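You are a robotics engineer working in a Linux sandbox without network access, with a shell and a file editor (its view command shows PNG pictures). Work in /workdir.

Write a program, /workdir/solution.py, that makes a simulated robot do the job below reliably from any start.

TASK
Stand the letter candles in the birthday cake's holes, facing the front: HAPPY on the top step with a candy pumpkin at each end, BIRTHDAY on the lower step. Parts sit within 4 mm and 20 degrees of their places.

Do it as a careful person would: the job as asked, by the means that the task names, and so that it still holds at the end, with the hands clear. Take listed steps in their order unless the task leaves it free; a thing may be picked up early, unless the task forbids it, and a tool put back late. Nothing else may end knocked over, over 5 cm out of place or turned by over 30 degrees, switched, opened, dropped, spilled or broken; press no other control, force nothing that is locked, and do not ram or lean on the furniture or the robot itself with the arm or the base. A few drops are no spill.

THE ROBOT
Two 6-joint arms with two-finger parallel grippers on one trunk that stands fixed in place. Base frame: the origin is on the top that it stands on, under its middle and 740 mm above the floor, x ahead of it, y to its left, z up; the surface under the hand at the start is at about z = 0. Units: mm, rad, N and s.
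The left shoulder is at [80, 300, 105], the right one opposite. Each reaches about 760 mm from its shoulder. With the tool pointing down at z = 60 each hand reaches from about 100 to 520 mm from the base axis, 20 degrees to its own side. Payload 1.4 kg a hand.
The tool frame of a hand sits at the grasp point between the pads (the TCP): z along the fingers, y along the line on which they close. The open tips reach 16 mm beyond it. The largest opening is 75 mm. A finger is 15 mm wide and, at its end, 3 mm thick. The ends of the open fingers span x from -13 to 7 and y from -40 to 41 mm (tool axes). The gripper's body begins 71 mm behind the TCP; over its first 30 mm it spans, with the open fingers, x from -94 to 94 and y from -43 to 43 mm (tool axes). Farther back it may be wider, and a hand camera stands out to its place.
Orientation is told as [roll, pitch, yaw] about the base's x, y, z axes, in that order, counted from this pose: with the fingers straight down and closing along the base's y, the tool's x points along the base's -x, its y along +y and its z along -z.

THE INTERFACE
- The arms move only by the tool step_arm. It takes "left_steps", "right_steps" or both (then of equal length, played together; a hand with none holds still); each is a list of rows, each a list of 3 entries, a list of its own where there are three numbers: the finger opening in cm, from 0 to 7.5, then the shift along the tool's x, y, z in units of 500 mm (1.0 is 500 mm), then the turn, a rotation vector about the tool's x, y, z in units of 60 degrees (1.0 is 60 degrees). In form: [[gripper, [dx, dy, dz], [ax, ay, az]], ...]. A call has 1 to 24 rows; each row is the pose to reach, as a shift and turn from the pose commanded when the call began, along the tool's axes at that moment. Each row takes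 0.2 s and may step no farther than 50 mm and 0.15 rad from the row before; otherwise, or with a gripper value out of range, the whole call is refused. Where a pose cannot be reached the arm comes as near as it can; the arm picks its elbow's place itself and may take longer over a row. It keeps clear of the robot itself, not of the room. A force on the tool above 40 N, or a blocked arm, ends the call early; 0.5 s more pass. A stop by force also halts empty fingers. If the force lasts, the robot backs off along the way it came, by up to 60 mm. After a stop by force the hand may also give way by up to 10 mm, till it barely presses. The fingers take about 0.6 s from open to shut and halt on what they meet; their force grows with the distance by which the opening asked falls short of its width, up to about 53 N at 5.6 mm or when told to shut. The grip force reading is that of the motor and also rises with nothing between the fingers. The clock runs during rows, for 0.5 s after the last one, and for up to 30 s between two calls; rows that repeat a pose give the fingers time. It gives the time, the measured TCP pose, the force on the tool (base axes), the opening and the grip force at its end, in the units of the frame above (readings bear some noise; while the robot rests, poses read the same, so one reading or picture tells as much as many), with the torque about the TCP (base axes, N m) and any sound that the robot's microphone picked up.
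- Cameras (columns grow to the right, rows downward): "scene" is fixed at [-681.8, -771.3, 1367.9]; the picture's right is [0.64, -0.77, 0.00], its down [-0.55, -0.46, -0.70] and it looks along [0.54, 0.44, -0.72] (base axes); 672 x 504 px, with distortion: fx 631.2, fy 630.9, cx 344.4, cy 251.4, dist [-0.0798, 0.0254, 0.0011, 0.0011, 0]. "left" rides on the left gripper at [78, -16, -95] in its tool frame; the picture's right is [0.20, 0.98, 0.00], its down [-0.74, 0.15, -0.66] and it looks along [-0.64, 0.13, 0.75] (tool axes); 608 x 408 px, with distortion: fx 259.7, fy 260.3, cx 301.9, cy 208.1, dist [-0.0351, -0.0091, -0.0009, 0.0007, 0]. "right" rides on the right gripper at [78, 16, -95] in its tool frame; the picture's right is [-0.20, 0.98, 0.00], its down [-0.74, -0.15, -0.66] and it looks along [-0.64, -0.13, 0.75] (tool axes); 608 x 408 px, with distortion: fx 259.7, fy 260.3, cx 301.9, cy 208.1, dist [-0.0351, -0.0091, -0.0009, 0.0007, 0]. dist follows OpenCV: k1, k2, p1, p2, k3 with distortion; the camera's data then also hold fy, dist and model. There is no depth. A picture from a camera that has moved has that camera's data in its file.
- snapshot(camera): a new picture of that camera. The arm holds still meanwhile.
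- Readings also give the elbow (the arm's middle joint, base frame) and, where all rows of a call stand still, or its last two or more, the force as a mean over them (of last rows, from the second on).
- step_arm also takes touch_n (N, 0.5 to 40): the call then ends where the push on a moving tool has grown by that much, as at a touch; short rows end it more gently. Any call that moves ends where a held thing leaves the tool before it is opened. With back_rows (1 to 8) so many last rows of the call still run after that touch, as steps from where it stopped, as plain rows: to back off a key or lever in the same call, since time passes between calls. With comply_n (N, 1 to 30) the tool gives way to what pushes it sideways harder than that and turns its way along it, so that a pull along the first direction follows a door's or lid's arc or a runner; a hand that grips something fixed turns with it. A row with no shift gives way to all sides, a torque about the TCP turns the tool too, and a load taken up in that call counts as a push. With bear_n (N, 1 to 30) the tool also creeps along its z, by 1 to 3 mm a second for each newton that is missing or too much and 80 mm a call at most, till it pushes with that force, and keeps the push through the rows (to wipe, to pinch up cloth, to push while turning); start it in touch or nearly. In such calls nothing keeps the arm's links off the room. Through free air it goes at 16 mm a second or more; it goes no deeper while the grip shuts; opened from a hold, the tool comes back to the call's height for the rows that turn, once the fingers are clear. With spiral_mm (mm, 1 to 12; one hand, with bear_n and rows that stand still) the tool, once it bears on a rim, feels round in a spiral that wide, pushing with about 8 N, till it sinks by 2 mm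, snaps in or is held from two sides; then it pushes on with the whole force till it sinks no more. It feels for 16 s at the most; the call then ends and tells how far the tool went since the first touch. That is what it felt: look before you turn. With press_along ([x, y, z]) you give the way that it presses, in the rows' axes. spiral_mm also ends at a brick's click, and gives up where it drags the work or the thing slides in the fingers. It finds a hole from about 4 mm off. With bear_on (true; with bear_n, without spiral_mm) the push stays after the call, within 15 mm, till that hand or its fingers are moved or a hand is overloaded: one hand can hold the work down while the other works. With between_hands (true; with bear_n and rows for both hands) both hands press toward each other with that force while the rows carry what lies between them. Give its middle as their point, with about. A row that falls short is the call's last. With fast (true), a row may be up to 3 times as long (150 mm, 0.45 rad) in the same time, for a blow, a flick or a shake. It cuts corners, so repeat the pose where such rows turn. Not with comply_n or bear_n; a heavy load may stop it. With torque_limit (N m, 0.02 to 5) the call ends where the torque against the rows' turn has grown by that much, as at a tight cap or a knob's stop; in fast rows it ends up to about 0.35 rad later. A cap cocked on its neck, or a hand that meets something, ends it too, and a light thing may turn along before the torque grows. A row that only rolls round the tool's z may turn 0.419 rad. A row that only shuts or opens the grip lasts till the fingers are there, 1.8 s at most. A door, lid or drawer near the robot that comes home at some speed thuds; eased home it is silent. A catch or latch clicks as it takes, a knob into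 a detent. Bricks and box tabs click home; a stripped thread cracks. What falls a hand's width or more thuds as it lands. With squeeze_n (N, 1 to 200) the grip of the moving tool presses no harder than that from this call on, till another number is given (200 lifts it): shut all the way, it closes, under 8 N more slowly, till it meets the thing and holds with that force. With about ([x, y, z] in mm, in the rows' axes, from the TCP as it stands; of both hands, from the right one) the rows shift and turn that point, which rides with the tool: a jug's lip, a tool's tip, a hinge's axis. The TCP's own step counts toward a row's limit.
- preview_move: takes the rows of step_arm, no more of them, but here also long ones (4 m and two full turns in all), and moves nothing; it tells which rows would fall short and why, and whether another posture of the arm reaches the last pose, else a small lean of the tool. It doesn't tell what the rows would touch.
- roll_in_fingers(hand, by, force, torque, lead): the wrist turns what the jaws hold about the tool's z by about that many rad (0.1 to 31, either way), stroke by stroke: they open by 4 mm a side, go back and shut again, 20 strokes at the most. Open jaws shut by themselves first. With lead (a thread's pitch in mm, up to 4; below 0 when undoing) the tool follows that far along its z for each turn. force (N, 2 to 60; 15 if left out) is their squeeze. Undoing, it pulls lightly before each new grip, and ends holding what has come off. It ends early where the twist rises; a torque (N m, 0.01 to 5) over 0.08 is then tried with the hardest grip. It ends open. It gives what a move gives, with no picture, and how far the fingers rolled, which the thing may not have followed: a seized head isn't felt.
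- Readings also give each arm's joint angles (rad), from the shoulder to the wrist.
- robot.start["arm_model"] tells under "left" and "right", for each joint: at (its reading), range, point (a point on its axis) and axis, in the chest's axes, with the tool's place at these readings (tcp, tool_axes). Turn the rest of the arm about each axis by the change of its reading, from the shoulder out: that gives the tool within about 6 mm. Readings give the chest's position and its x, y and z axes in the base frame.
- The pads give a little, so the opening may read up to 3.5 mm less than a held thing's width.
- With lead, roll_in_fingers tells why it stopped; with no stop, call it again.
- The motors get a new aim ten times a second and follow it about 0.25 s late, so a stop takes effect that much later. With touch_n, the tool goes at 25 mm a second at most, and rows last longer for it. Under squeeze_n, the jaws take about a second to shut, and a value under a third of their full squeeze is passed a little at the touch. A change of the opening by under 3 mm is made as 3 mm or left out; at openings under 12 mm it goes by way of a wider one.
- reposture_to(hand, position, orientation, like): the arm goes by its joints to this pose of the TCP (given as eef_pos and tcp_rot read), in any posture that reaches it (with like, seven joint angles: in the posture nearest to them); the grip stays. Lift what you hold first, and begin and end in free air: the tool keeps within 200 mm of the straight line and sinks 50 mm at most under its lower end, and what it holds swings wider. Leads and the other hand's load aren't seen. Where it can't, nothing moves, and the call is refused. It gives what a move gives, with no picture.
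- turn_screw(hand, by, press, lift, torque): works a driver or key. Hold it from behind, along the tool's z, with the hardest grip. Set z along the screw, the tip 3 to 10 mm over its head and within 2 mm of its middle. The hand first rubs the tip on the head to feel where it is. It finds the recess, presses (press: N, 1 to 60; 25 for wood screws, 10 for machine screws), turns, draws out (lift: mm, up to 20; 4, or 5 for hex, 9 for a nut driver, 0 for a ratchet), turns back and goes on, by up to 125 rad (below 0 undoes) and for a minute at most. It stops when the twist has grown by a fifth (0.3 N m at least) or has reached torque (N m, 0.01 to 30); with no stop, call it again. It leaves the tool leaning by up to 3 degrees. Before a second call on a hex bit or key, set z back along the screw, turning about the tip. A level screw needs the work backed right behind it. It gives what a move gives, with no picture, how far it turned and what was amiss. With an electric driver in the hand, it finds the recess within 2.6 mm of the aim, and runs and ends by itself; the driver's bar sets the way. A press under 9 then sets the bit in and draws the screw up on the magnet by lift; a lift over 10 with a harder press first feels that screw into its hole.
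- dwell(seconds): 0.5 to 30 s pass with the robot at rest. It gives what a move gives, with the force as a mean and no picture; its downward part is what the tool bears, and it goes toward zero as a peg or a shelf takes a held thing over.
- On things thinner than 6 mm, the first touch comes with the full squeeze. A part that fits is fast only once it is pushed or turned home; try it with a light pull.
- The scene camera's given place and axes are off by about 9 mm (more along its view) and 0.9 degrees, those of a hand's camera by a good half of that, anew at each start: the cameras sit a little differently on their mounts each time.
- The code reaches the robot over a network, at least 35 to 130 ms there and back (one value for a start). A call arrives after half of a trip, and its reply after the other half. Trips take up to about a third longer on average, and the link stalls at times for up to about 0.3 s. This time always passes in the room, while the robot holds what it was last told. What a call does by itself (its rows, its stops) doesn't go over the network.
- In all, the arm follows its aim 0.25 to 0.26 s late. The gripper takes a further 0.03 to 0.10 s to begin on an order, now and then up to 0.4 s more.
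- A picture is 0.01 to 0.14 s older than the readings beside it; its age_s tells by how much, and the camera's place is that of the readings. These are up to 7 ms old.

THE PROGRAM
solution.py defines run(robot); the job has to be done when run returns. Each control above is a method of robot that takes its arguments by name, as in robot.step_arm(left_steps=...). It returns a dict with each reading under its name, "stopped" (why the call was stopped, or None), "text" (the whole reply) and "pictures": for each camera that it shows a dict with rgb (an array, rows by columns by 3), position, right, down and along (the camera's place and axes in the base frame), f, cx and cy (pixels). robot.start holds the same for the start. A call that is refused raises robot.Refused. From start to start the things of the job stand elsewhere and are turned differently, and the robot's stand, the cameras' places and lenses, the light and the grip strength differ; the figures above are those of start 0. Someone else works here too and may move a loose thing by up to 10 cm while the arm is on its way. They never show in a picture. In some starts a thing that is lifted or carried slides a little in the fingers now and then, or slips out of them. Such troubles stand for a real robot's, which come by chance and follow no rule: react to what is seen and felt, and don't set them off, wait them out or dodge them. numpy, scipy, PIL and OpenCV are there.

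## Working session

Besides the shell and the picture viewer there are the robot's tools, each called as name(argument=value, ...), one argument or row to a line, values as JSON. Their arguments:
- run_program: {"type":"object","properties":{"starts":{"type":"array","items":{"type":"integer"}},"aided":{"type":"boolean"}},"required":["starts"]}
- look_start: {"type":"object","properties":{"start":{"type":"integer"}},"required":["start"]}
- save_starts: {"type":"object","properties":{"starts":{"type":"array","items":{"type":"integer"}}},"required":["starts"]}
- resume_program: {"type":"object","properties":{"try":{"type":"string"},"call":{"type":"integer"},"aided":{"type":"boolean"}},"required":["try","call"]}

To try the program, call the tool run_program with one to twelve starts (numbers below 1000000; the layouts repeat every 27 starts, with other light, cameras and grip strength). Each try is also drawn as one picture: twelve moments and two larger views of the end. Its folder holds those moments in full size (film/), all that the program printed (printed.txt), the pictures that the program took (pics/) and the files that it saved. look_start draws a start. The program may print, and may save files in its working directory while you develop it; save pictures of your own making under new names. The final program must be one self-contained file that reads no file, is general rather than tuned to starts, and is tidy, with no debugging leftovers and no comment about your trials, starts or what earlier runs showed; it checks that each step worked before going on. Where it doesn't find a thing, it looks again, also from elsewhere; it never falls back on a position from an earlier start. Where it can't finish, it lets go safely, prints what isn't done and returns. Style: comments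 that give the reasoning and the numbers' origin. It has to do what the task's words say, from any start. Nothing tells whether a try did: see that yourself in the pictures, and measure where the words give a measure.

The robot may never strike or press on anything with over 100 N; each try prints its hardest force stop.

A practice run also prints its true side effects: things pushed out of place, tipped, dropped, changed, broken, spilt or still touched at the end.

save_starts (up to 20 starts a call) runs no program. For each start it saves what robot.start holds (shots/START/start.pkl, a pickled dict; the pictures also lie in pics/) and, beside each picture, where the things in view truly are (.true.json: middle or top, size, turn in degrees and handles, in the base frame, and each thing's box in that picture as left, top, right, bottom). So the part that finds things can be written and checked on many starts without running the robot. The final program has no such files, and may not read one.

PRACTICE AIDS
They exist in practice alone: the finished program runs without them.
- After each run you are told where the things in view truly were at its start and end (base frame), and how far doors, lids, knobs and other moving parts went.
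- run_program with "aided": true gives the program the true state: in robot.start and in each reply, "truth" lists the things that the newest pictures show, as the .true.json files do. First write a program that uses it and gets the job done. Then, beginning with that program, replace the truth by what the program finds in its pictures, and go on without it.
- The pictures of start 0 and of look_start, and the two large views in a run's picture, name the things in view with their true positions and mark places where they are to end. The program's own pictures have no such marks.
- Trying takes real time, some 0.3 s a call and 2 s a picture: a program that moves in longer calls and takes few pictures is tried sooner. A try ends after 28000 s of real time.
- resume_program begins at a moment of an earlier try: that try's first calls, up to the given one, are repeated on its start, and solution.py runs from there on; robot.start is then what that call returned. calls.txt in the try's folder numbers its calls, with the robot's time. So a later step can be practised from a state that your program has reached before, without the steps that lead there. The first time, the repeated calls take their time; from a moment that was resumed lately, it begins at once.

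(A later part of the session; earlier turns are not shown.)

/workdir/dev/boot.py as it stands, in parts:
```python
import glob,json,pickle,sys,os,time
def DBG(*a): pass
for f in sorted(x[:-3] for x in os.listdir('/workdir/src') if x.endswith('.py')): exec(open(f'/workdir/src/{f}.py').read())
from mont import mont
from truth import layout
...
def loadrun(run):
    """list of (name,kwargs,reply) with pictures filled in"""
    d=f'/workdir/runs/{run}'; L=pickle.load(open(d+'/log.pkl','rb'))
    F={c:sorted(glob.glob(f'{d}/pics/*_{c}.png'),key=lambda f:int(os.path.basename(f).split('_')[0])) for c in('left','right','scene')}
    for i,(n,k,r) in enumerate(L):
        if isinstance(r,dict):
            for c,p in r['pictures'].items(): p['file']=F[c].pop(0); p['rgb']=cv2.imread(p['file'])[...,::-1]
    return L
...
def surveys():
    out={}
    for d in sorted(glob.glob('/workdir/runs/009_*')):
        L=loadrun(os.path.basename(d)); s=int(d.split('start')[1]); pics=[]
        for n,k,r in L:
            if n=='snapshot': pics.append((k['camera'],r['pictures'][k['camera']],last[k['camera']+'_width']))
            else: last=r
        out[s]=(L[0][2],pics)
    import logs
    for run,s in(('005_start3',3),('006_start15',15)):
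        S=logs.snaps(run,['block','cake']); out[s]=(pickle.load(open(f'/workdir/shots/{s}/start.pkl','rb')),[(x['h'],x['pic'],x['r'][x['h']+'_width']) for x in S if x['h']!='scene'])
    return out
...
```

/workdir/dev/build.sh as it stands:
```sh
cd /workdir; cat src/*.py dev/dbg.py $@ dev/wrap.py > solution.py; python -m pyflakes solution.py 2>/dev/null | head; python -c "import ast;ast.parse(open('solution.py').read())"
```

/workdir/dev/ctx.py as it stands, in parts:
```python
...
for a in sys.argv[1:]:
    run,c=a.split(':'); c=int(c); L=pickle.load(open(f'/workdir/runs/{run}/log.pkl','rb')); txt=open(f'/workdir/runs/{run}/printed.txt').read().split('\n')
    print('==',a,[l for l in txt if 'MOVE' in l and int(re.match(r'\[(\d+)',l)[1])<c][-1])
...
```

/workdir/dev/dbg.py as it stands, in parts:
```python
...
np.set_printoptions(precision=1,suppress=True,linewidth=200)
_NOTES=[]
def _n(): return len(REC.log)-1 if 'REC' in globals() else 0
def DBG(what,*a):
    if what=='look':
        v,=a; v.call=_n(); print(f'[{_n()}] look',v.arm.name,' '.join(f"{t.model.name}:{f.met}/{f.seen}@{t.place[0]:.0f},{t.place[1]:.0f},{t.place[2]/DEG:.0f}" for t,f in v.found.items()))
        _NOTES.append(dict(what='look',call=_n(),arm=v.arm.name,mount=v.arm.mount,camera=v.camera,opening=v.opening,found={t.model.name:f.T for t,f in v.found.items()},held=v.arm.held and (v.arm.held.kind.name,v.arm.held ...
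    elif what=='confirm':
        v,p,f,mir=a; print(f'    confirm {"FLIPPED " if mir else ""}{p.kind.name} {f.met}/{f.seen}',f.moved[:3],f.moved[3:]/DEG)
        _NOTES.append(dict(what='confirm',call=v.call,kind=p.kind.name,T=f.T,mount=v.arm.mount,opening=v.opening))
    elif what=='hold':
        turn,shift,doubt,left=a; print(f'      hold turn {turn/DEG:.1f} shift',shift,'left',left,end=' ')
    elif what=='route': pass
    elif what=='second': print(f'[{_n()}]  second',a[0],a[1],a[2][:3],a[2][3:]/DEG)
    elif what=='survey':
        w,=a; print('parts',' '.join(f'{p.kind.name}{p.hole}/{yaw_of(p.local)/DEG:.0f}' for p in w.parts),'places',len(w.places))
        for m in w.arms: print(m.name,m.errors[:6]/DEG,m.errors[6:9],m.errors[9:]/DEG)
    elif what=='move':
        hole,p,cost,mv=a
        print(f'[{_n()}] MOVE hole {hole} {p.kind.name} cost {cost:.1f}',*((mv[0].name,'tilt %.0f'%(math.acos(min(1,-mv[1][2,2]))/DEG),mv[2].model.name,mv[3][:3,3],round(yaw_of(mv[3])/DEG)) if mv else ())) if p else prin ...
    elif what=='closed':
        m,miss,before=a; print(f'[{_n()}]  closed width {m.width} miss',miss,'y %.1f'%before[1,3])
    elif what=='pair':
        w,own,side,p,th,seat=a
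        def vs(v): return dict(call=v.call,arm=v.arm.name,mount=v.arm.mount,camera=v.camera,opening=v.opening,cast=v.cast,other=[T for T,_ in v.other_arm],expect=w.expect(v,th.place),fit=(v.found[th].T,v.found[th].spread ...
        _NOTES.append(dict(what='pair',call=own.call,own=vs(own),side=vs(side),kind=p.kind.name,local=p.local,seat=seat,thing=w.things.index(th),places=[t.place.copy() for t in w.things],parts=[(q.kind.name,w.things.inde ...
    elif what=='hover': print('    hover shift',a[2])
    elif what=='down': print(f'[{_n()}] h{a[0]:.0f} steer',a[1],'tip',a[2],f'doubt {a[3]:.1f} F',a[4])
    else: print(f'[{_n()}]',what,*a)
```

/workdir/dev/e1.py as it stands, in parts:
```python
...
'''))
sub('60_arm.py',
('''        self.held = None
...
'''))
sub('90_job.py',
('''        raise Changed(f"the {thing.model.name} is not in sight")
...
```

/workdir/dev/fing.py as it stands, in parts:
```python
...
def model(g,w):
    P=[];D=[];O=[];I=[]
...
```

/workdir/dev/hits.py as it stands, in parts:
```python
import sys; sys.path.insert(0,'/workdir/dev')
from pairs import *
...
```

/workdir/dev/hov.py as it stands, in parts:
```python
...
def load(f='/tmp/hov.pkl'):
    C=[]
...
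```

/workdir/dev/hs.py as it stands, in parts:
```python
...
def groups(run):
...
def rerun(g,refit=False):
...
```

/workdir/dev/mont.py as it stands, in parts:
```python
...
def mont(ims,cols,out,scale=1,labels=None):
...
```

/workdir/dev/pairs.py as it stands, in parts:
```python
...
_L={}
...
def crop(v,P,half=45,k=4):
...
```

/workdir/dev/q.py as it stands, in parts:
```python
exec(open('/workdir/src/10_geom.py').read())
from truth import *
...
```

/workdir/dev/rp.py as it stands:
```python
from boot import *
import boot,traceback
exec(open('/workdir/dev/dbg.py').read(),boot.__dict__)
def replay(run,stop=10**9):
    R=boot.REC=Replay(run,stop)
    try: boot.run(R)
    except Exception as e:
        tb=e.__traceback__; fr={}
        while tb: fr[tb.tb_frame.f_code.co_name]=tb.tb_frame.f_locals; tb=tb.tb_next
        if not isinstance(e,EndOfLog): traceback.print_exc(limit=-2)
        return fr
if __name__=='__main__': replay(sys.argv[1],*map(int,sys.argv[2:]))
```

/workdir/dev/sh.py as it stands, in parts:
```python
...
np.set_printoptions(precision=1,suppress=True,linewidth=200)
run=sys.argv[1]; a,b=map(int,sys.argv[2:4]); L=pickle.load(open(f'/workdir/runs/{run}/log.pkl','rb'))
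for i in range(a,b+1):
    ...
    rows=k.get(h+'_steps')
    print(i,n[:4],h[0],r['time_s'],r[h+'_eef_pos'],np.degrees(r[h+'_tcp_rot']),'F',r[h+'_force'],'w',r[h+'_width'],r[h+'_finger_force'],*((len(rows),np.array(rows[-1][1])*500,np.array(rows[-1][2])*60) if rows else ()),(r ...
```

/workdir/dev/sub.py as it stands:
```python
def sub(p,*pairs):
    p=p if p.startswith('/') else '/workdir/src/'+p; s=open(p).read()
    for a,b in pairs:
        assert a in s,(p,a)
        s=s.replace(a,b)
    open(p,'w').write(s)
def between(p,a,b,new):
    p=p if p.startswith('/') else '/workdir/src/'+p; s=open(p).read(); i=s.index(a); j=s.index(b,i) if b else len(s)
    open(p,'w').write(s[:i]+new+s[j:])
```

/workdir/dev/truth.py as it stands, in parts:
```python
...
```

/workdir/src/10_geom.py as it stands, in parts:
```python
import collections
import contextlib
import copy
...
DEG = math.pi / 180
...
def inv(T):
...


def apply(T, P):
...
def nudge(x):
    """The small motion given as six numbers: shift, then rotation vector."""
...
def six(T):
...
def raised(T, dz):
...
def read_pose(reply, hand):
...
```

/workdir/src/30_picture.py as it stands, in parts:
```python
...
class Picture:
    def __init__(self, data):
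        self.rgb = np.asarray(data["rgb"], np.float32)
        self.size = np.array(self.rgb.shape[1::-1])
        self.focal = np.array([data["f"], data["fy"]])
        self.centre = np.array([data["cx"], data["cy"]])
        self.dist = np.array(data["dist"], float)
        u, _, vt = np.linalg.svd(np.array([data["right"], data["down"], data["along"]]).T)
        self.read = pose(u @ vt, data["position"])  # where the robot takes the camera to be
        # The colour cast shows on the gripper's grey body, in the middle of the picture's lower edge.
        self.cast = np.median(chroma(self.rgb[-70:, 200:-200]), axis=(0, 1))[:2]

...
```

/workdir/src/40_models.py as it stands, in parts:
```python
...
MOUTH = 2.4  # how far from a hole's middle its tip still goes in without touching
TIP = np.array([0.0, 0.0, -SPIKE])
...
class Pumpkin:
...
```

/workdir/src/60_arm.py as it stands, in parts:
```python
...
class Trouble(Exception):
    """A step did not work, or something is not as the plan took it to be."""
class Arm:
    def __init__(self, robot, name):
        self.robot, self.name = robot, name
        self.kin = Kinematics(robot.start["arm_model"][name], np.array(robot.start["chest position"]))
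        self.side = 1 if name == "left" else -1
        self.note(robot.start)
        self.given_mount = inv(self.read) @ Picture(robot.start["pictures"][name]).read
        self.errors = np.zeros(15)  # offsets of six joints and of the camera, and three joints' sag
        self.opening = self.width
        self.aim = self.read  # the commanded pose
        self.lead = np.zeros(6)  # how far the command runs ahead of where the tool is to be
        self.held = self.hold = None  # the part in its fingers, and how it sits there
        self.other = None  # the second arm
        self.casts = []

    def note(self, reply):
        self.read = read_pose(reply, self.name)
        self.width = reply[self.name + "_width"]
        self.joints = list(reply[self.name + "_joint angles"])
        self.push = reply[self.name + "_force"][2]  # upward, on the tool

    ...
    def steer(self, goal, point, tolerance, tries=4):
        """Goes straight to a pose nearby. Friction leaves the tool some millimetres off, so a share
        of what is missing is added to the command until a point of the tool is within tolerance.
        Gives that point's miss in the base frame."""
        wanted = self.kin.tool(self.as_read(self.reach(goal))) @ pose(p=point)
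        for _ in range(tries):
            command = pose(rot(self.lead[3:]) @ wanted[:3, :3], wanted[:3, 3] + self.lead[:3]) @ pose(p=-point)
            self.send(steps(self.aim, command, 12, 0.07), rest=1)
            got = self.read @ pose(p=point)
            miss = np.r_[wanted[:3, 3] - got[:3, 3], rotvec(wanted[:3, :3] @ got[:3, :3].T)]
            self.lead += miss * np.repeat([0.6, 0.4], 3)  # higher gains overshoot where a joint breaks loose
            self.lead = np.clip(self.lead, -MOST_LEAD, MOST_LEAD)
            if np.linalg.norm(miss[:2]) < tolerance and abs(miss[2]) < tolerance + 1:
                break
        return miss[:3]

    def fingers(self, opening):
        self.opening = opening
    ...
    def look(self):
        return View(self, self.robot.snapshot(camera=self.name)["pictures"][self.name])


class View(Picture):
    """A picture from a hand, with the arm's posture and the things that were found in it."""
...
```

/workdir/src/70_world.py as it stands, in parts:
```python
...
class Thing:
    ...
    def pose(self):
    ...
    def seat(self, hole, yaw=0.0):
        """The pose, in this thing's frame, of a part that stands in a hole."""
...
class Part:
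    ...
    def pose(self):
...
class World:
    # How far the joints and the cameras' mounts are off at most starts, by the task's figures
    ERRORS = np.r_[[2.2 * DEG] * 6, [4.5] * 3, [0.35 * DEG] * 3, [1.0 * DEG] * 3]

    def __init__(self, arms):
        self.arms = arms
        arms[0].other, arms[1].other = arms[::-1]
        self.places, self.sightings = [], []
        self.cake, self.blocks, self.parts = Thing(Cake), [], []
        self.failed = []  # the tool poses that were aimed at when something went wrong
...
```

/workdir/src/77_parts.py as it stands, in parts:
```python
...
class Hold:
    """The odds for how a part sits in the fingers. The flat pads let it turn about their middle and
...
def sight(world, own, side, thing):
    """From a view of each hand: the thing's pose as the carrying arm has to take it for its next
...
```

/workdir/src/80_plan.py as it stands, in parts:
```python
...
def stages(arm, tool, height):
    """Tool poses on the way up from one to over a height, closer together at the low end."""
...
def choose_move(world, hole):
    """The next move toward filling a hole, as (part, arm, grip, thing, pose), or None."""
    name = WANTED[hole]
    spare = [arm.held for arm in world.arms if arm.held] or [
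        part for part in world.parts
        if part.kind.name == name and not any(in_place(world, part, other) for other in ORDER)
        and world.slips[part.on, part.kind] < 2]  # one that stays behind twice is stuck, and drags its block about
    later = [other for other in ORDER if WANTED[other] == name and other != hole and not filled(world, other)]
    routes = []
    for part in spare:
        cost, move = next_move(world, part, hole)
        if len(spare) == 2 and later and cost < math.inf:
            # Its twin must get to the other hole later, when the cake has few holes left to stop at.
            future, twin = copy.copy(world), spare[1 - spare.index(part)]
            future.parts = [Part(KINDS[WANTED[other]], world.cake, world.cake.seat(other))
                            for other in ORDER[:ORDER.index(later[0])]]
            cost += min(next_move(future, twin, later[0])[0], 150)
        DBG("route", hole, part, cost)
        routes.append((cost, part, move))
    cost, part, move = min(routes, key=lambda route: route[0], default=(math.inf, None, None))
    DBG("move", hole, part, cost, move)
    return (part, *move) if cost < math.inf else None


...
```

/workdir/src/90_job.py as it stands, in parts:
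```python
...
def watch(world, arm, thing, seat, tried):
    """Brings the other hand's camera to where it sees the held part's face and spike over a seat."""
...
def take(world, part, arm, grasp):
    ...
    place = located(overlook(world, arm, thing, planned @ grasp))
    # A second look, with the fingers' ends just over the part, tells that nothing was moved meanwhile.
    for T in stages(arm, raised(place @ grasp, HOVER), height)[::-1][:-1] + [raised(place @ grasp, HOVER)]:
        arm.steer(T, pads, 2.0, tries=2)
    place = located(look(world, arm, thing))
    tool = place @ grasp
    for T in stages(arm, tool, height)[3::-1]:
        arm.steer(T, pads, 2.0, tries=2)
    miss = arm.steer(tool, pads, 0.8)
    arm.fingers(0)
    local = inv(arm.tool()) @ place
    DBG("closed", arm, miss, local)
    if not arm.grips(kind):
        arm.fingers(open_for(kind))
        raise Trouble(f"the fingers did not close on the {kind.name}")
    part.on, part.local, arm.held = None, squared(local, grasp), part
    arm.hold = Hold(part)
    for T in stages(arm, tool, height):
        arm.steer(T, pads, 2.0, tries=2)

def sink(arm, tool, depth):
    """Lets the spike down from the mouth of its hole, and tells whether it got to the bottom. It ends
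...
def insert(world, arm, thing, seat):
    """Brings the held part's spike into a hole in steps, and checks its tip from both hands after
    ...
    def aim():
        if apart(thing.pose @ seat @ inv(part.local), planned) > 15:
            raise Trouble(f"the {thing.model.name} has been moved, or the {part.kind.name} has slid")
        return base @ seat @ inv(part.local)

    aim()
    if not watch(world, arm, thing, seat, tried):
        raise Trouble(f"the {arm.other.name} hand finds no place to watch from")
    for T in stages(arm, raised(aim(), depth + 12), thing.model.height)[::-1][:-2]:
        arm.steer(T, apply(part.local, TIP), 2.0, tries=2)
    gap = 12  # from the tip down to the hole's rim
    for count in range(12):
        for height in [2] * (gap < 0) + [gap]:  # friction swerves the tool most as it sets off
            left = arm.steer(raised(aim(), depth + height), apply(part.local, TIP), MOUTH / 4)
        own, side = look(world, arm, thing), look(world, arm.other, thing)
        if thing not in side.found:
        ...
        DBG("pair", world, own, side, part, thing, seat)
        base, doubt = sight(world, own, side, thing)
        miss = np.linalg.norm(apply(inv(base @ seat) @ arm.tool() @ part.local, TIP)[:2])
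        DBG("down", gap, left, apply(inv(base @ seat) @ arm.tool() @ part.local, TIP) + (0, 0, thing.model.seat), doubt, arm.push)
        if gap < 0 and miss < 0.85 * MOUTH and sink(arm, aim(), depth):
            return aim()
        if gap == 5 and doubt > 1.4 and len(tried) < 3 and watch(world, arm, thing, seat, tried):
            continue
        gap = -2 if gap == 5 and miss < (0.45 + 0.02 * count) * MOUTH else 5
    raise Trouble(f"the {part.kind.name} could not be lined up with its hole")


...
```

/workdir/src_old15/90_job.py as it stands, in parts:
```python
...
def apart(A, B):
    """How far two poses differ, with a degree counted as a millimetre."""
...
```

```bash
cd /workdir/dev; cat > /tmp/e4.py <<'E'
import sys; sys.path.insert(0,'/workdir/dev')
from sub import *
sub('90_job.py',('''    for T in stages(arm, raised(aim(), depth + 12), thing.model.height)[::-1][:-2]:
        arm.steer(T, apply(part.local, TIP), 2.0, tries=2)
    gap = 12  # from the tip down to the hole's rim
''','''    gap = 22  # from the tip down to the hole's rim; at first as much as a part can slide and still be held
    for T in stages(arm, raised(aim(), depth + gap), thing.model.height)[::-1][:-2]:
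        arm.steer(T, apply(part.local, TIP), 2.0, tries=2)
'''),
('''        base, doubt = sight(world, own, side, thing)
''','''        before = part.local
        base, doubt = sight(world, own, side, thing)
'''),
('''        if gap < 0 and miss < 0.85 * MOUTH and sink(arm, aim(), depth):
            return aim()
        if gap == 5 and doubt > 1.4 and len(tried) < 3 and watch(world, arm, thing, seat, tried):
            continue
        gap = -2 if gap == 5 and miss < (0.45 + 0.02 * count) * MOUTH else 5
''','''        if apart(before, part.local) > 7:  # it has slid: its odds start afresh, at a safe height
            arm.hold, gap = Hold(part), max(gap, 12)
        elif gap < 0 and miss < 0.85 * MOUTH and sink(arm, aim(), depth):
            return aim()
        elif not (gap == 5 and doubt > 1.4 and len(tried) < 3 and watch(world, arm, thing, seat, tried)):
            gap = -2 if gap == 5 and miss < (0.45 + 0.02 * count) * MOUTH else 5
'''))
E
python /tmp/e4.py; cat > hs6.py <<'E'
from hs import *
import pairs as PP, re
# the present Hold on the noted pairs, against the tips that the try printed
for run in sys.argv[1:]:
    tips={int(m[1]):np.array(m[2].split(),float) for m in re.finditer(r'\[(\d+)\] h\S+ steer \[.*?\] tip \[(.*?)\]',open(f'/workdir/runs/{run}/printed.txt').read().replace('-',' -').replace('h -','h-'))}
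    E=[]
    for g in groups(run):
        for n,w,own,side,part,th,X,doubt,tr in rerun(g[:2]):
            e=apply(inv(n['seat'])@X,TIP)+(0,0,th.model.seat)-tips[side.call]; E.append(np.linalg.norm(e))
            if E[-1]>1: print(run,side.call,n['kind'],e,tips[side.call],flush=True)
    print(run,len(E),np.percentile(E,[50,90,100]),flush=True); PP._L.clear()
E
(OMP_NUM_THREADS=1 timeout 570 python hs6.py 024_start134 024_start120 024_start108 024_start110 > /tmp/o1.txt 2>&1 &  OMP_NUM_THREADS=1 timeout 570 python hs6.py 024_start111 024_start112 024_start117 024_start133 > /tmp/o2.txt 2>&1; wait); cat /tmp/o1.txt /tmp/o2.txt
```

```text
024_start134 256 P [-0.47 -0.86  0.3 ] [ 1.5  2.4 13.2]
024_start134 314 Y [-0.5  -1.03  0.09] [ 3.2  0.7 13.2]
024_start134 495 B [ 0.72  0.27 -4.86] [ 1.4 -1.   4. ]
024_start134 1015 Y [-1.19 -0.24  0.01] [-1.9  0.6 10.8]
024_start134 36 [0.64 0.95 4.92]
024_start120 69 H [-1.18  0.37  0.07] [0.4 1.6 3.4]
024_start120 132 A [ 0.5  -0.85  0.45] [-2.3  1.7 12.3]
024_start120 267 P [-0.89  0.81 -0.21] [ 3.3  0.7 10.7]
024_start120 515 Y [-0.53  0.92 -0.48] [ 1.8  0.2 12.5]
024_start120 519 Y [-0.93  0.36 -0.01] [0.6 0.7 4.8]
024_start120 814 I [-0.1   1.01 -0.07] [-1.1 -2.  10.5]
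024_start120 944 T [-0.98  1.03 -0.48] [ 3.   1.2 12.2]
024_start120 950 T [-0.77  0.66 -0.29] [0.7 1.3 4.6]
024_start120 1005 H [-0.95  0.67 -0.11] [ 4.8  1.2 12.5]
024_start120 1212 Y [-0.55  1.28 -0.71] [-1.4 -0.8  5.4]
024_start120 38 [0.85 1.18 1.57]
024_start108 67 H [-0.93  0.34 -0.17] [1.7 1.1 5.7]
024_start108 140 A [0.56 0.73 0.42] [ 0.1 -0.1  5.3]
024_start108 191 P [0.66 0.74 0.45] [-0.8  1.6 13.4]
024_start108 383 pumpkin [-0.25  0.98  0.36] [-0.7  0.5  4.9]
024_start108 505 B [0.42 0.96 0.34] [-3.4 -0.2 13.6]
024_start108 810 H [-0.73  0.63 -0.36] [1.5 2.  4.6]
024_start108 872 D [0.19 1.04 0.43] [ 0.   0.3 12.6]
024_start108 875 D [0.57 1.01 0.53] [-0.6  0.5  6.1]
024_start108 935 A [0.54 0.67 0.52] [0.3 1.5 7.4]
024_start108 995 Y [0.21 0.95 0.28] [-0.  -1.8 14.7]
024_start108 998 Y [0.44 0.88 0.21] [-0.4  0.6  4.5]
024_start108 30 [0.94 1.09 1.28]
024_start110 323 P [-0.69  0.73  0.23] [ 1.5 -0.1 12. ]
024_start110 326 P [-0.73  0.78  0.25] [0.2 0.8 5.9]
024_start110 651 I [-0.83  0.62  0.25] [ 1.4  2.3 15.1]
024_start110 655 I [-0.74  0.73  0.16] [0.2 2.4 5.7]
024_start110 32 [0.71 1.02 1.09]
024_start111 678 I [-0.52  0.12 -0.98] [ 2.1 -0.3 12.7]
024_start111 34 [0.69 0.86 1.12]
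024_start112 62 H [ 0.47 -0.95 -0.13] [ 0.7  0.  14.6]
024_start112 68 H [ 0.61 -1.24 -0.19] [-0.4 -0.8  4.4]
024_start112 122 A [ 0.63 -0.62 -0.71] [-0.8  0.3 15. ]
024_start112 127 A [ 0.82 -0.79 -0.74] [ 0.1 -1.1  5.1]
024_start112 280 P [ 0.53 -0.95 -0.17] [-1.  -0.6 13. ]
024_start112 284 P [ 0.22 -1.02 -0.38] [0.1 0.4 4.8]
024_start112 336 P [ 0.99 -1.23 -0.07] [ 0.6  2.2 10.3]
024_start112 339 P [ 0.69 -0.97 -0.06] [1.3 1.1 4.5]
024_start112 402 Y [ 0.66 -1.08 -0.14] [ 1.8 -0.5 15.7]
024_start112 406 Y [ 0.82 -0.9  -0.33] [ 0.4 -0.1  4.4]
024_start112 461 pumpkin [-0.4  -1.25 -0.17] [-0.7  3.1 12.1]
024_start112 467 pumpkin [-0.4  -1.18 -0.11] [-1.  -2.   4.5]
024_start112 532 pumpkin [ 0.61 -0.83 -0.76] [-0.5  0.4  8.3]
024_start112 535 pumpkin [ 0.67 -0.76 -0.41] [-0.1  0.2  5.7]
024_start112 592 B [ 1.07 -0.46 -0.39] [-5.4 -1.8 16. ]
024_start112 598 B [ 0.85 -0.81 -0.62] [ 0.6 -3.2  5.3]
024_start112 672 I [ 0.63 -0.9  -0.04] [ 1.  -0.4 11.8]
024_start112 677 I [ 0.75 -1.01 -0.18] [-0.5 -0.3  5.1]
024_start112 736 R [ 0.64 -0.78 -0.91] [ 0.4 -0.3 14.3]
024_start112 739 R [ 0.49 -1.13 -0.71] [ 1.5 -0.4  4.9]
024_start112 801 T [ 1.25  1.6  -0.88] [-1.7 -0.  12.5]
024_start112 804 T [ 1.12  0.95 -0.37] [-0.7  0.9  4.3]
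024_start112 858 T [ 0.8  -0.91 -0.32] [-3.3 -1.8 11.9]
024_start112 861 T [ 0.72 -1.21 -0.02] [-0.5 -0.8  5.7]
024_start112 921 H [ 0.88 -0.73  0.06] [-0.5 -2.6 14.9]
024_start112 927 H [ 0.65 -0.89 -0.21] [-1.4 -1.3  4.4]
024_start112 998 D [ 0.74 -0.55 -0.76] [ 1.8 -0.   5. ]
024_start112 1063 A [ 0.81 -0.57 -0.71] [-1.  -2.8 15.5]
024_start112 1091 A [ 0.49 -0.59 -0.78] [ 2.1 -1.7 12.9]
024_start112 1114 A [ 0.84 -0.61 -0.97] [ 0.7 -0.3 11. ]
024_start112 1120 A [ 0.84 -0.41 -0.74] [ 0.9 -1.2  5.2]
024_start112 1191 A [-0.93 -1.09 -0.31] [-2.9 -1.1 12.9]
024_start112 1197 A [-1.34 -1.16 -0.28] [ 0.9 -0.3  4.9]
024_start112 1256 Y [-1.43 -1.36 -0.23] [ 0.2 -1.6 16.6]
024_start112 1261 Y [-0.96 -0.99 -0.34] [-2.1  0.6  4.4]
024_start112 38 [1.26 1.53 2.21]
024_start117 77 H [-1.06 -0.3  -0.4 ] [1.3 0.8 4.7]
024_start117 146 A [ 0.82  0.5  -0.36] [ 0.6 -0.3 12.8]
024_start117 151 A [ 0.89  0.6  -0.08] [ 0.1 -0.4  4. ]
024_start117 217 A [-0.86 -0.44 -0.32] [-2.1  1.2  3.7]
024_start117 273 P [-0.4  -0.85  0.72] [ 0.4  1.1 12. ]
024_start117 663 pumpkin [-0.06 -0.77  0.67] [-0.6 -3.  10.4]
024_start117 796 I [-0.11 -0.92  0.56] [-1.3  2.1 14.7]
024_start117 928 T [-0.93 -0.13 -0.36] [-0.8  0.4  6.5]
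024_start117 981 H [ 0.19 -0.99  0.25] [ 1.1 -0.5 15.4]
024_start117 987 H [-0.51 -1.15  0.62] [0.9 0.8 5.7]
024_start117 1259 Y [-0.41 -0.72  0.73] [ 1.2  0.5 11.8]
024_start117 38 [0.82 1.09 1.4 ]
024_start133 274 P [ 0.85 -0.5  -0.57] [0.3 1.3 5.4]
024_start133 636 pumpkin [0.37 0.31 0.91] [-0.1 -0.4  4.8]
024_start133 1162 Y [-0.66 -0.53 -0.7 ] [-3.3  0.2 14.8]
024_start133 34 [0.62 0.93 1.14]
```

```bash
cd /workdir/dev; cat > /tmp/t2.py <<'E'
import sys; sys.path.insert(0,'/workdir/dev')
from boot import *
for run in sys.argv[1:]:
    L=pickle.load(open(f'/workdir/runs/{run}/log.pkl','rb'))
    def cam(p):
        u,_,vt=np.linalg.svd(np.array([p["right"],p["down"],p["along"]]).T); return pose(u@vt,p['position'])
    for h in('left','right'):
        G=inv(read_pose(L[0][2],h))@cam(L[0][2]['pictures'][h]); D=[];E=[]; last=L[0][2]
        for n,k,r in L[1:]:
            if n=='snapshot':
                if k['camera']==h:
                    D.append(six(inv(read_pose(last,h))@cam(r['pictures'][h])@inv(G)))
                    if h+'_eef_pos' in r: E.append(six(inv(read_pose(r,h))@cam(r['pictures'][h])@inv(G)))
            elif h+'_steps' in k: last=r
        D=np.array(D)/np.repeat([1,DEG],3); print(run[-3:],h,'vs last step: med',np.median(D,axis=0),'sd',D.std(axis=0), len(E))
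        if E: E=np.array(E)/np.repeat([1,DEG],3); print('       vs same reply: med',np.median(E,axis=0),'sd',E.std(axis=0))
print(L[8][2].keys() if L[8][0]=='snapshot' else L[6][2].keys())
E
python /tmp/t2.py 024_start112 024_start108 024_start133
```

```text
112 left vs last step: med [0.74 0.27 0.31 0.   0.07 0.04] sd [0.47 0.66 0.27 0.11 0.07 0.06] 0
112 right vs last step: med [-0.43 -0.88  0.41  0.11  0.12 -0.03] sd [0.76 0.43 0.28 0.14 0.07 0.06] 0
108 left vs last step: med [-0.22  0.59 -0.08 -0.02 -0.12 -0.06] sd [0.36 0.4  0.34 0.07 0.08 0.07] 0
108 right vs last step: med [-0.28 -0.59  0.44 -0.1  -0.05  0.1 ] sd [0.33 0.38 0.26 0.06 0.06 0.05] 0
133 left vs last step: med [-0.27 -0.37 -0.38  0.02 -0.05  0.  ] sd [0.36 0.3  0.26 0.05 0.06 0.09] 0
133 right vs last step: med [ 0.9   0.03  0.06  0.02 -0.06  0.1 ] sd [0.56 0.53 0.27 0.07 0.06 0.07] 0
dict_keys(['stopped', 'text', 'taken', 'pictures'])
```

```bash
cd /workdir/dev; cat > /tmp/t2.py <<'E'
import sys; sys.path.insert(0,'/workdir/dev')
from boot import *
def cam(p):
    u,_,vt=np.linalg.svd(np.array([p["right"],p["down"],p["along"]]).T); return pose(u@vt,p['position'])
for run in sys.argv[1:]:
    L=pickle.load(open(f'/workdir/runs/{run}/log.pkl','rb'))
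    for h in('left','right'):
        G=inv(read_pose(L[0][2],h))@cam(L[0][2]['pictures'][h]); D=[]; last=L[0][2]; rest=[]; cams=[]; prev=None; moved=True; rr=[]
        for n,k,r in L[1:]:
            if n=='snapshot':
                if k['camera']==h:
                    C=cam(r['pictures'][h]); D.append(six(inv(read_pose(last,h))@C))
                    if not moved: cams.append(six(inv(prev)@C)); rr.append(six(inv(read_pose(lastany,h))@C))
                    prev=C; moved=False
            else:
                if h+'_steps' in k or k.get('hand')==h: last=r; moved=True
                elif not moved: rest.append(six(inv(read_pose(lastany,h))@read_pose(r,h)))
                lastany=r
        u=np.repeat([1,DEG],3)
        print(run[-3:],h[0],'start',six(G)/u,'median',np.median(D,axis=0)/u,'| rest: read sd',np.std(rest,axis=0)[:3],'cam sd',np.std(cams,axis=0)[:3],'mount',np.median(rr,axis=0)[:3],np.std(rr,axis=0)[:3])
E
python /tmp/t2.py 024_start112 024_start108 024_start133 024_start120
```

```text
112 l start [ 77.1  -16.17 -94.84 -34.42 -28.02  74.68] median [ 77.72 -15.85 -94.61 -34.38 -28.    74.72] | rest: read sd [0.09 0.1  0.06] cam sd [0.13 0.15 0.14] mount [ 77.54 -16.   -94.65] [0.32 0.35 0.16]
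112 r start [ 78.06  17.11 -94.33 -29.63 -36.34  96.83] median [ 77.41  16.44 -94.02 -29.46 -36.34  96.78] | rest: read sd [0.07 0.07 0.07] cam sd [0.12 0.15 0.12] mount [ 77.69  16.49 -94.19] [0.68 0.29 0.22]
108 l start [ 77.68 -16.44 -94.59 -34.24 -27.9   74.64] median [ 77.64 -15.97 -94.49 -34.36 -27.96  74.56] | rest: read sd [0.05 0.06 0.06] cam sd [0.13 0.08 0.11] mount [ 77.75 -16.4  -94.54] [0.19 0.24 0.24]
108 r start [ 78.91  16.94 -93.5  -29.43 -36.13  96.7 ] median [ 78.69  16.29 -93.02 -29.52 -36.12  96.83] | rest: read sd [0.07 0.08 0.06] cam sd [0.08 0.11 0.1 ] mount [ 78.89  16.81 -93.22] [0.3  0.37 0.26]
133 l start [ 78.36 -16.   -94.47 -34.32 -27.87  74.72] median [ 78.18 -16.31 -94.76 -34.35 -27.93  74.7 ] | rest: read sd [0.08 0.06 0.06] cam sd [0.11 0.2  0.11] mount [ 78.23 -16.28 -94.85] [0.34 0.21 0.19]
133 r start [ 77.25  15.45 -94.76 -29.48 -36.15  96.82] median [ 78.22  15.61 -94.64 -29.52 -36.23  96.9 ] | rest: read sd [0.08 0.07 0.06] cam sd [0.19 0.19 0.21] mount [ 78.19  15.37 -94.96] [0.19 0.55 0.2 ]
120 l start [ 77.64 -16.32 -94.66 -34.29 -28.    74.72] median [ 77.81 -15.85 -94.7  -34.36 -28.01  74.71] | rest: read sd [0.05 0.08 0.07] cam sd [0.13 0.1  0.08] mount [ 77.76 -15.91 -94.76] [0.22 0.26 0.16]
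120 r start [ 77.98  17.02 -94.74 -29.4  -36.27  96.87] median [ 77.5   16.45 -94.26 -29.45 -36.25  96.89] | rest: read sd [0.09 0.08 0.08] cam sd [0.12 0.19 0.16] mount [ 77.45  16.37 -94.45] [0.43 0.18 0.18]
```

```bash
cd /workdir/dev; cat > /tmp/t3.py <<'E'
import sys; sys.path.insert(0,'/workdir/dev')
from hs import *
def cam(p):
    u,_,vt=np.linalg.svd(np.array([p["right"],p["down"],p["along"]]).T); return pose(u@vt,p['position'])
for run in sys.argv[1:]:
    L=pickle.load(open(f'/workdir/runs/{run}/log.pkl','rb')); A=[];B=[]
    for g in groups(run):
        rows=[]
        for n in g:
            d=n['own']; h=d['arm']
            if not d['fit'] or np.diag(d['fit'][1])[:3].max()>0.6**2: continue
            G=inv(read_pose(L[0][2],h))@cam(L[0][2]['pictures'][h]); c=d['call']
            P=apply(d['fit'][0],n['seat'][:3,3])
            rows.append((apply(cam(L[c][2]['pictures'][h]),P),apply(read_pose(L[c-1][2],h)@G,P)))
        if len(rows)>1: r=np.diff(np.array(rows),axis=0); A+=list(r[:,0]); B+=list(r[:,1])
    print(run,len(A),'picture',np.sqrt(np.mean(np.square(A),axis=0)),'reading',np.sqrt(np.mean(np.square(B),axis=0)), 'med',np.median(np.linalg.norm(A,axis=1)),np.median(np.linalg.norm(B,axis=1)))
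E
python /tmp/t3.py 024_start112 024_start108 024_start133 024_start120 024_start110 024_start111
```

```text
024_start112 41 picture [0.69 0.65 0.56] reading [0.69 0.61 0.53] med 0.8751394534834824 0.8038559709541491
024_start108 40 picture [0.87 0.55 0.43] reading [0.88 0.53 0.45] med 0.8913004578974644 0.8880578846736752
024_start133 35 picture [0.61 0.44 0.32] reading [0.63 0.54 0.36] med 0.5786521381332966 0.7236235314465231
024_start120 43 picture [0.67 0.65 0.32] reading [0.75 0.69 0.35] med 0.810565302893224 0.9150192896563151
024_start110 35 picture [0.78 0.63 0.32] reading [0.72 0.73 0.28] med 0.8527295157333514 0.7451420948936183
024_start111 24 picture [0.54 0.53 0.35] reading [0.56 0.62 0.3 ] med 0.7818805439780954 0.8573386350522995
```

```bash
cd /workdir/dev; cat > /tmp/e5.py <<'E'
import sys; sys.path.insert(0,'/workdir/dev')
from sub import *
sub('60_arm.py',('''        self.note(robot.start)
''','''        self.bias = np.eye(4)  # from its readings to the tool poses that its pictures tell
        self.note(robot.start)
'''),
('self.read = read_pose(reply, self.name)','self.read = read_pose(reply, self.name) @ self.bias'),
('''        return View(self, self.robot.snapshot(camera=self.name)["pictures"][self.name])
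''','''        view = View(self, self.robot.snapshot(camera=self.name)["pictures"][self.name])
        # given_mount bears the noise of one reading, up to 1 mm. A running mean takes that out.
        change = nudge(six(inv(self.read) @ view.read @ inv(self.given_mount)) / min(len(self.casts), 10))
        self.bias, self.read = self.bias @ change, self.read @ change
        return view
'''))
E
python /tmp/e5.py; sh build.sh; OMP_NUM_THREADS=1 timeout 500 python rp.py 024_start112 140 2>&1 | grep -v look | tail -22 | cut -c1-150; grep -E "^ +hold" ../runs/024_start112/printed.txt | head -6 | cut -c1-150
```

```text
Traceback (most recent call last):
  File "<string>", line 124, in steer
  File "<string>", line 101, in send
boot.Trouble: the H has slipped out of the fingers

During handling of the above exception, another exception occurred:

Traceback (most recent call last):
KeyError: 'right'
parts H6/167 T7/-172 I0/176 H2/167 Y3/-174 pumpkin4/60 P1/167 A7/-178 B5/-179 D6/-172 P4/-172 Y3/-164 R2/-166 A0/170 pumpkin1/90 places 3
left [-0.6 -0.2  0.3  1.3  2.7  1.2] [-1.5 -2.7  4.5] [-0.8  0.5  0.2  0.8 -0.4  0.1]
right [ 1.  -0.3  0.2  0.8 -1.4 -2.3] [-2.8 -2.1  1.6] [-0.   0.2 -0.   0.7 -0.1 -0.4]
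[26] MOVE hole 1 H cost 28.5 right tilt 8 cake [-68.  42. 108.] 0
    confirm H 82/90 [ 0.9 -0.4 -0.9] [-0.6 -0.5  2.9]
    confirm H 79/89 [ 0.8  0.3 -0.3] [ 0.6  0.  -0.2]
[42]  closed width 8.4 miss [ 0.7 -0.  -0.5] y 0.0
[53] watch 291.2771534147364 [102.7 132.8 253.6]
      hold turn 0.9 shift [ 0.1 -1.8] left [-0.6 -0.2] [62] h22 steer [-0.9 -0.4  9.5] tip [ 0.8 -0.6 14.6] doubt 0.3 F -3.9
      hold turn 1.4 shift [ 0.2 -2. ] left [-0.6 -0.6] [68] h5 steer [-0.7 -1.1  0.3] tip [-0.3 -1.5  4.4] doubt 0.1 F 2.5
      hold turn 1.5 shift [ 0.1 -1.8] left [ 0.4 -0.6] [76] h5 steer [0.  0.6 7.2] tip [-0.2  0.4 -2.3] doubt 0.1 F -2.2
Trying again: the H has slipped out of the fingers
      hold turn 0.9 shift [ 0.1 -1.8] left [-0.6 -0.2] [62] h12 steer [-0.3 -0.3 -0.4] tip [ 0.7  0.  14.6] doubt 0.3 F -3.9
      hold turn 1.3 shift [ 0.1 -2. ] left [-0.6 -0.6] [68] h5 steer [-0.1 -1.   0.3] tip [-0.4 -0.8  4.4] doubt 0.2 F 2.5
      hold turn 1.5 shift [ 0.  -1.8] left [ 0.4 -0.6] [76] h-2 steer [ 0.2  0.1 -0. ] tip [ 0.2  0.6 -2.3] doubt 0.1 F -1.2
      hold turn -1.7 shift [-0.  -2.1] left [ 0.9 -0.1] [122] h12 steer [-0.4  0.   0.7] tip [-0.8  0.3 15. ] doubt 0.2 F 4.3
      hold turn -1.8 shift [ 0.1 -2.3] left [ 0.3 -0. ] [127] h5 steer [-0.5 -0.   0.6] tip [ 0.1 -1.1  5.1] doubt 0.2 F -1.3
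      hold turn -2.0 shift [ 0.2 -2.4] left [ 0.3 -0. ] [133] h5 steer [ 0.  -0.7  2.2] tip [ 0.8 -0.5  2. ] doubt 0.3 F 2.6
```

```bash
cd /workdir; ls shots/0 shots/0/pics start0/pics; python - <<'E'
import json,glob
for f in glob.glob('/workdir/shots/0/pics/*scene*.true.json'):
    d=json.load(open(f)); T=d['things'] if isinstance(d,dict) else d
    if isinstance(d,dict): print({k:(v if k!='things' else '...') for k,v in d.items()})
    for t in T:
        if 'pump' in t['name'] or 'letter h' in t['name'] or 'cake' in t['name']: print(t)
E
cd dev; cat > /tmp/t4.py <<'E'
import sys; sys.path.insert(0,'/workdir/dev')
from pairs import *
ims=[];lab=[]
for run in ('024_start133','024_start108','024_start111'):
    L=loadrun(run); N=pickle.load(open(f'/workdir/runs/{run}/notes.pkl','rb'))
    C=sorted([n for n in N if n['what']=='confirm' and n['kind']=='pumpkin'],key=lambda n:np.linalg.norm(n['T'][:3,3]))[:4]
    for n in C:
        lk=[m for m in N if m['what']=='look' and m['call']==n['call']][0]; (h,p),=L[n['call']][2]['pictures'].items(); v=Picture(p); v.camera=lk['camera']
        ims.append(crop(v,apply(n['T'],Pumpkin.middle),32,4)[0]); lab.append(f"{run[-3:]}:{n['call']}")
mont(ims,6,'/workdir/view/a.png',1,lab)
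E
python /tmp/t4.py
```

```text
shots/0:
pics
start.pkl

shots/0/pics:
000_left.json
000_left.png
000_left.true.json
000_right.json
000_right.png
000_right.true.json
000_scene.json
000_scene.png
000_scene.true.json

start0/pics:
000_left.json
000_left.png
000_right.json
000_right.png
000_scene.json
000_scene.png
{'time_s': 0.0, 'things': '...'}
{'name': 'birthday cake', 'centre': [266.0, -16.0, 52.0], 'size': [320.0, 210.0, 104.0], 'yaw': -91.0, 'tilt': 0, 'foot_top_z': [0.0, 104.0], 'box': [287, 224, 410, 335]}
{'name': 'candy pumpkin', 'centre': [357.0, 258.0, 31.0], 'size': [26.0, 26.0, 49.0], 'yaw': -82.0, 'tilt': 0, 'foot_top_z': [6.0, 55.0], 'box': [297, 212, 305, 221]}
{'name': 'letter h candle', 'centre': [287.0, -302.0, 37.0], 'size': [22.0, 9.0, 62.0], 'yaw': -109.0, 'tilt': 0, 'foot_top_z': [6.0, 68.0], 'box': [435, 311, 445, 326]}
{'name': 'candy pumpkin', 'centre': [268.0, -412.0, 31.0], 'size': [26.0, 26.0, 49.0], 'yaw': -109.0, 'tilt': 0, 'foot_top_z': [6.0, 55.0], 'box': [466, 341, 477, 351]}
{'name': 'letter h candle', 'centre': [366.0, -315.0, 37.0], 'size': [22.0, 9.0, 62.0], 'yaw': -109.0, 'tilt': 0, 'foot_top_z': [6.0, 68.0], 'box': [456, 296, 465, 311]}
```

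View /workdir/view/a.png

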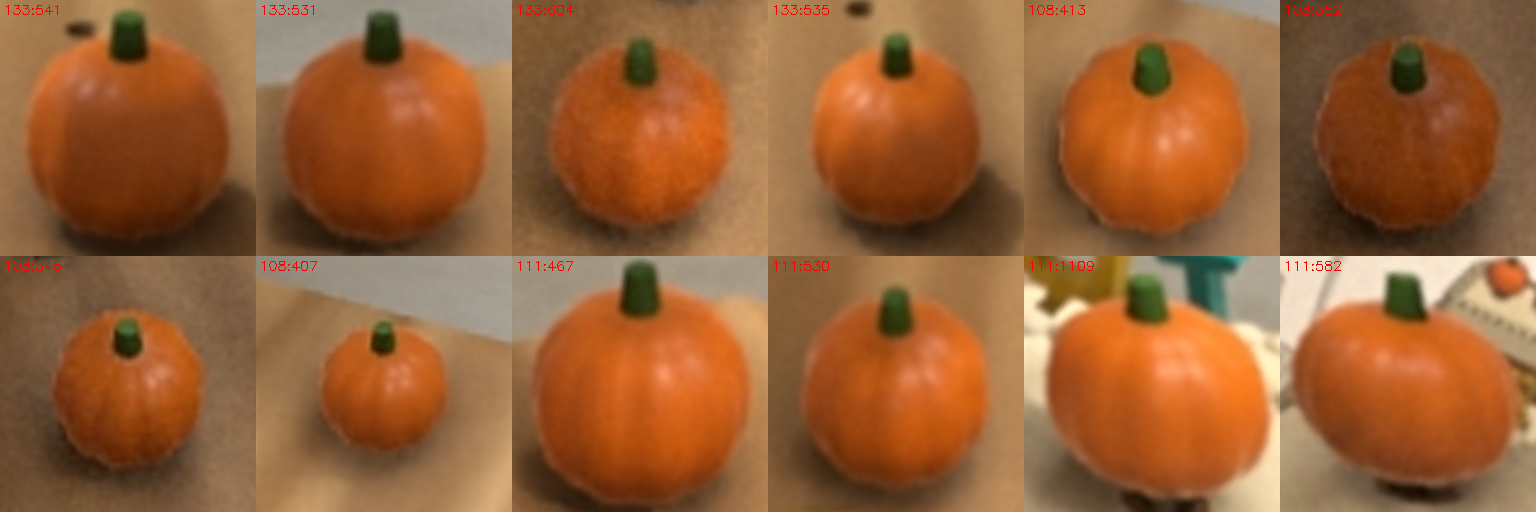

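```bash
cd /workdir/dev; cat > /tmp/e6.py <<'E'
import sys; sys.path.insert(0,'/workdir/dev')
from sub import *
sub('10_geom.py',('import collections\n','''"""Stands HAPPY, two candy pumpkins and BIRTHDAY in the holes of a birthday cake.

A spike has 2.4 mm of play in its hole, while the arms truly stand millimetres and degrees from
where they are read. So all fine positioning goes by the cameras on the hands:

1. Survey. Both hands look over the table and fit models of the cake, the two blocks and the
   parts on them to the edges in the pictures. Every sighting also calibrates the arms.
2. Plan. For each hole in turn, an arm and a grip are chosen that serve at both ends. Where there
   are none, the part is stood in a free hole on the way and taken anew.
3. Take. The part is looked at twice on the way down, and gripped by its faces.
4. Put. The carrying hand's camera sees the spike edge on and the other hand's sees it from the
   front. It goes down in steps, each checked by both, and the part is let go just over its seat.
5. Check. Each part has to show in its hole when it is put there, and again at the end.

A step that fails raises Trouble. The arms then withdraw, look again and plan anew.
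Units are mm, rad, N and s.
"""

import collections
'''))
sub('70_world.py',("# How far the joints and the cameras' mounts are off at most starts, by the task's figures","# Standard deviations of an arm's errors (see Arm.errors), from the robot's description"))
sub('80_plan.py',("# one that stays behind twice is stuck, and drags its block about","# one that stays behind twice is stuck, and is not forced"))
sub('60_arm.py',('''        of what is missing is added to the command until a point of the tool is within tolerance.
        Gives that point's miss in the base frame."""''','''        of what is missing is added to the command until a point of the tool is within tolerance."""'''),
('''                break
        return miss[:3]
''','''                break
        DBG("steer", miss[:3])
'''))
sub('90_job.py',('    miss = arm.steer(tool, pads, 0.8)\n','    arm.steer(tool, pads, 0.8)\n'),('DBG("closed", arm, miss, local)','DBG("closed", arm, _MISS, local)'),
('            left = arm.steer(','            arm.steer('),('DBG("down", gap, left,','DBG("down", gap, _MISS,'))
sub('/workdir/dev/dbg.py',("    elif what=='route': pass\n","    elif what=='route': pass\n    elif what=='steer': _MISS[:]=a[0]\n"),("_NOTES=[]\n","_NOTES=[]; _MISS=np.zeros(3)\n"))
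sub('/workdir/dev/boot.py',("def DBG(*a): pass\n","def DBG(*a): pass\n_MISS=None\n"))
E
python /tmp/e6.py; cat > final.sh <<'E'
cd /workdir; cat src/*.py | grep -v '^ *DBG(' > ${1:-solution.py}; python -c "import ast,sys;ast.parse(open('${1:-solution.py}').read())"
E
sh final.sh /tmp/final.py; python - <<'E'
import ast,re,collections
s=open('/tmp/final.py').read(); t=ast.parse(s)
print(len(s.splitlines()),'lines; long:',[(i+1,len(l)) for i,l in enumerate(s.splitlines()) if len(l)>120])
words=collections.Counter(re.findall(r'[A-Za-z_]\w*',re.sub(r'#.*','',s)))
defs=[n.name for n in ast.walk(t) if isinstance(n,(ast.FunctionDef,ast.ClassDef))]+[n.id for n in ast.walk(t) if isinstance(n,ast.Name) and isinstance(n.ctx,ast.Store)]+[n.attr for n in ast.walk(t) if isinstance(n,ast.Attribute) and isinstance(n.ctx,ast.Store)]
print('once:',sorted({d for d in defs if words[d]<2}))
loads={n.attr for n in ast.walk(t) if isinstance(n,ast.Attribute) and isinstance(n.ctx,ast.Load)}
print('attr never read:',{n.attr for n in ast.walk(t) if isinstance(n,ast.Attribute) and isinstance(n.ctx,ast.Store)}-loads)
for f in ast.walk(t):
    if isinstance(f,ast.FunctionDef):
        L={n.id for n in ast.walk(f) if isinstance(n,ast.Name) and isinstance(n.ctx,ast.Load)}
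        S={n.id for n in ast.walk(f) if isinstance(n,ast.Name) and isinstance(n.ctx,ast.Store)}|{a.arg for a in f.args.args}
        if S-L-{'_','self'}: print(f.name,S-L)
print([f.name for f in t.body if isinstance(f,(ast.FunctionDef,ast.ClassDef)) and not ast.get_docstring(f)])
E
```

```text
1948 lines; long: [(1329, 129), (1361, 128), (1462, 123)]
once: []
attr never read: set()
weigh {'odds'}
['rot', 'rotvec', 'pose', 'upright', 'inv', 'apply', 'six', 'skew', 'raised', 'yaw_of', 'wrap', 'read_pose', 'box', 'circle', 'chroma', 'Picture', 'select', 'rings', 'Cake', 'Block', 'bowl', 'Letter', 'Pumpkin', 'Arm', 'spread_of', 'World', 'fit_thing', 'within', 'patch', 'in_sight', 'likeliest_yaw', 'lowest', 'open_for', 'in_place', 'filled', 'parking', 'park', 'look', 'sweep', 'survey', 'take', 'put', 'withdraw', 'carry_out', 'fill', 'run']
```

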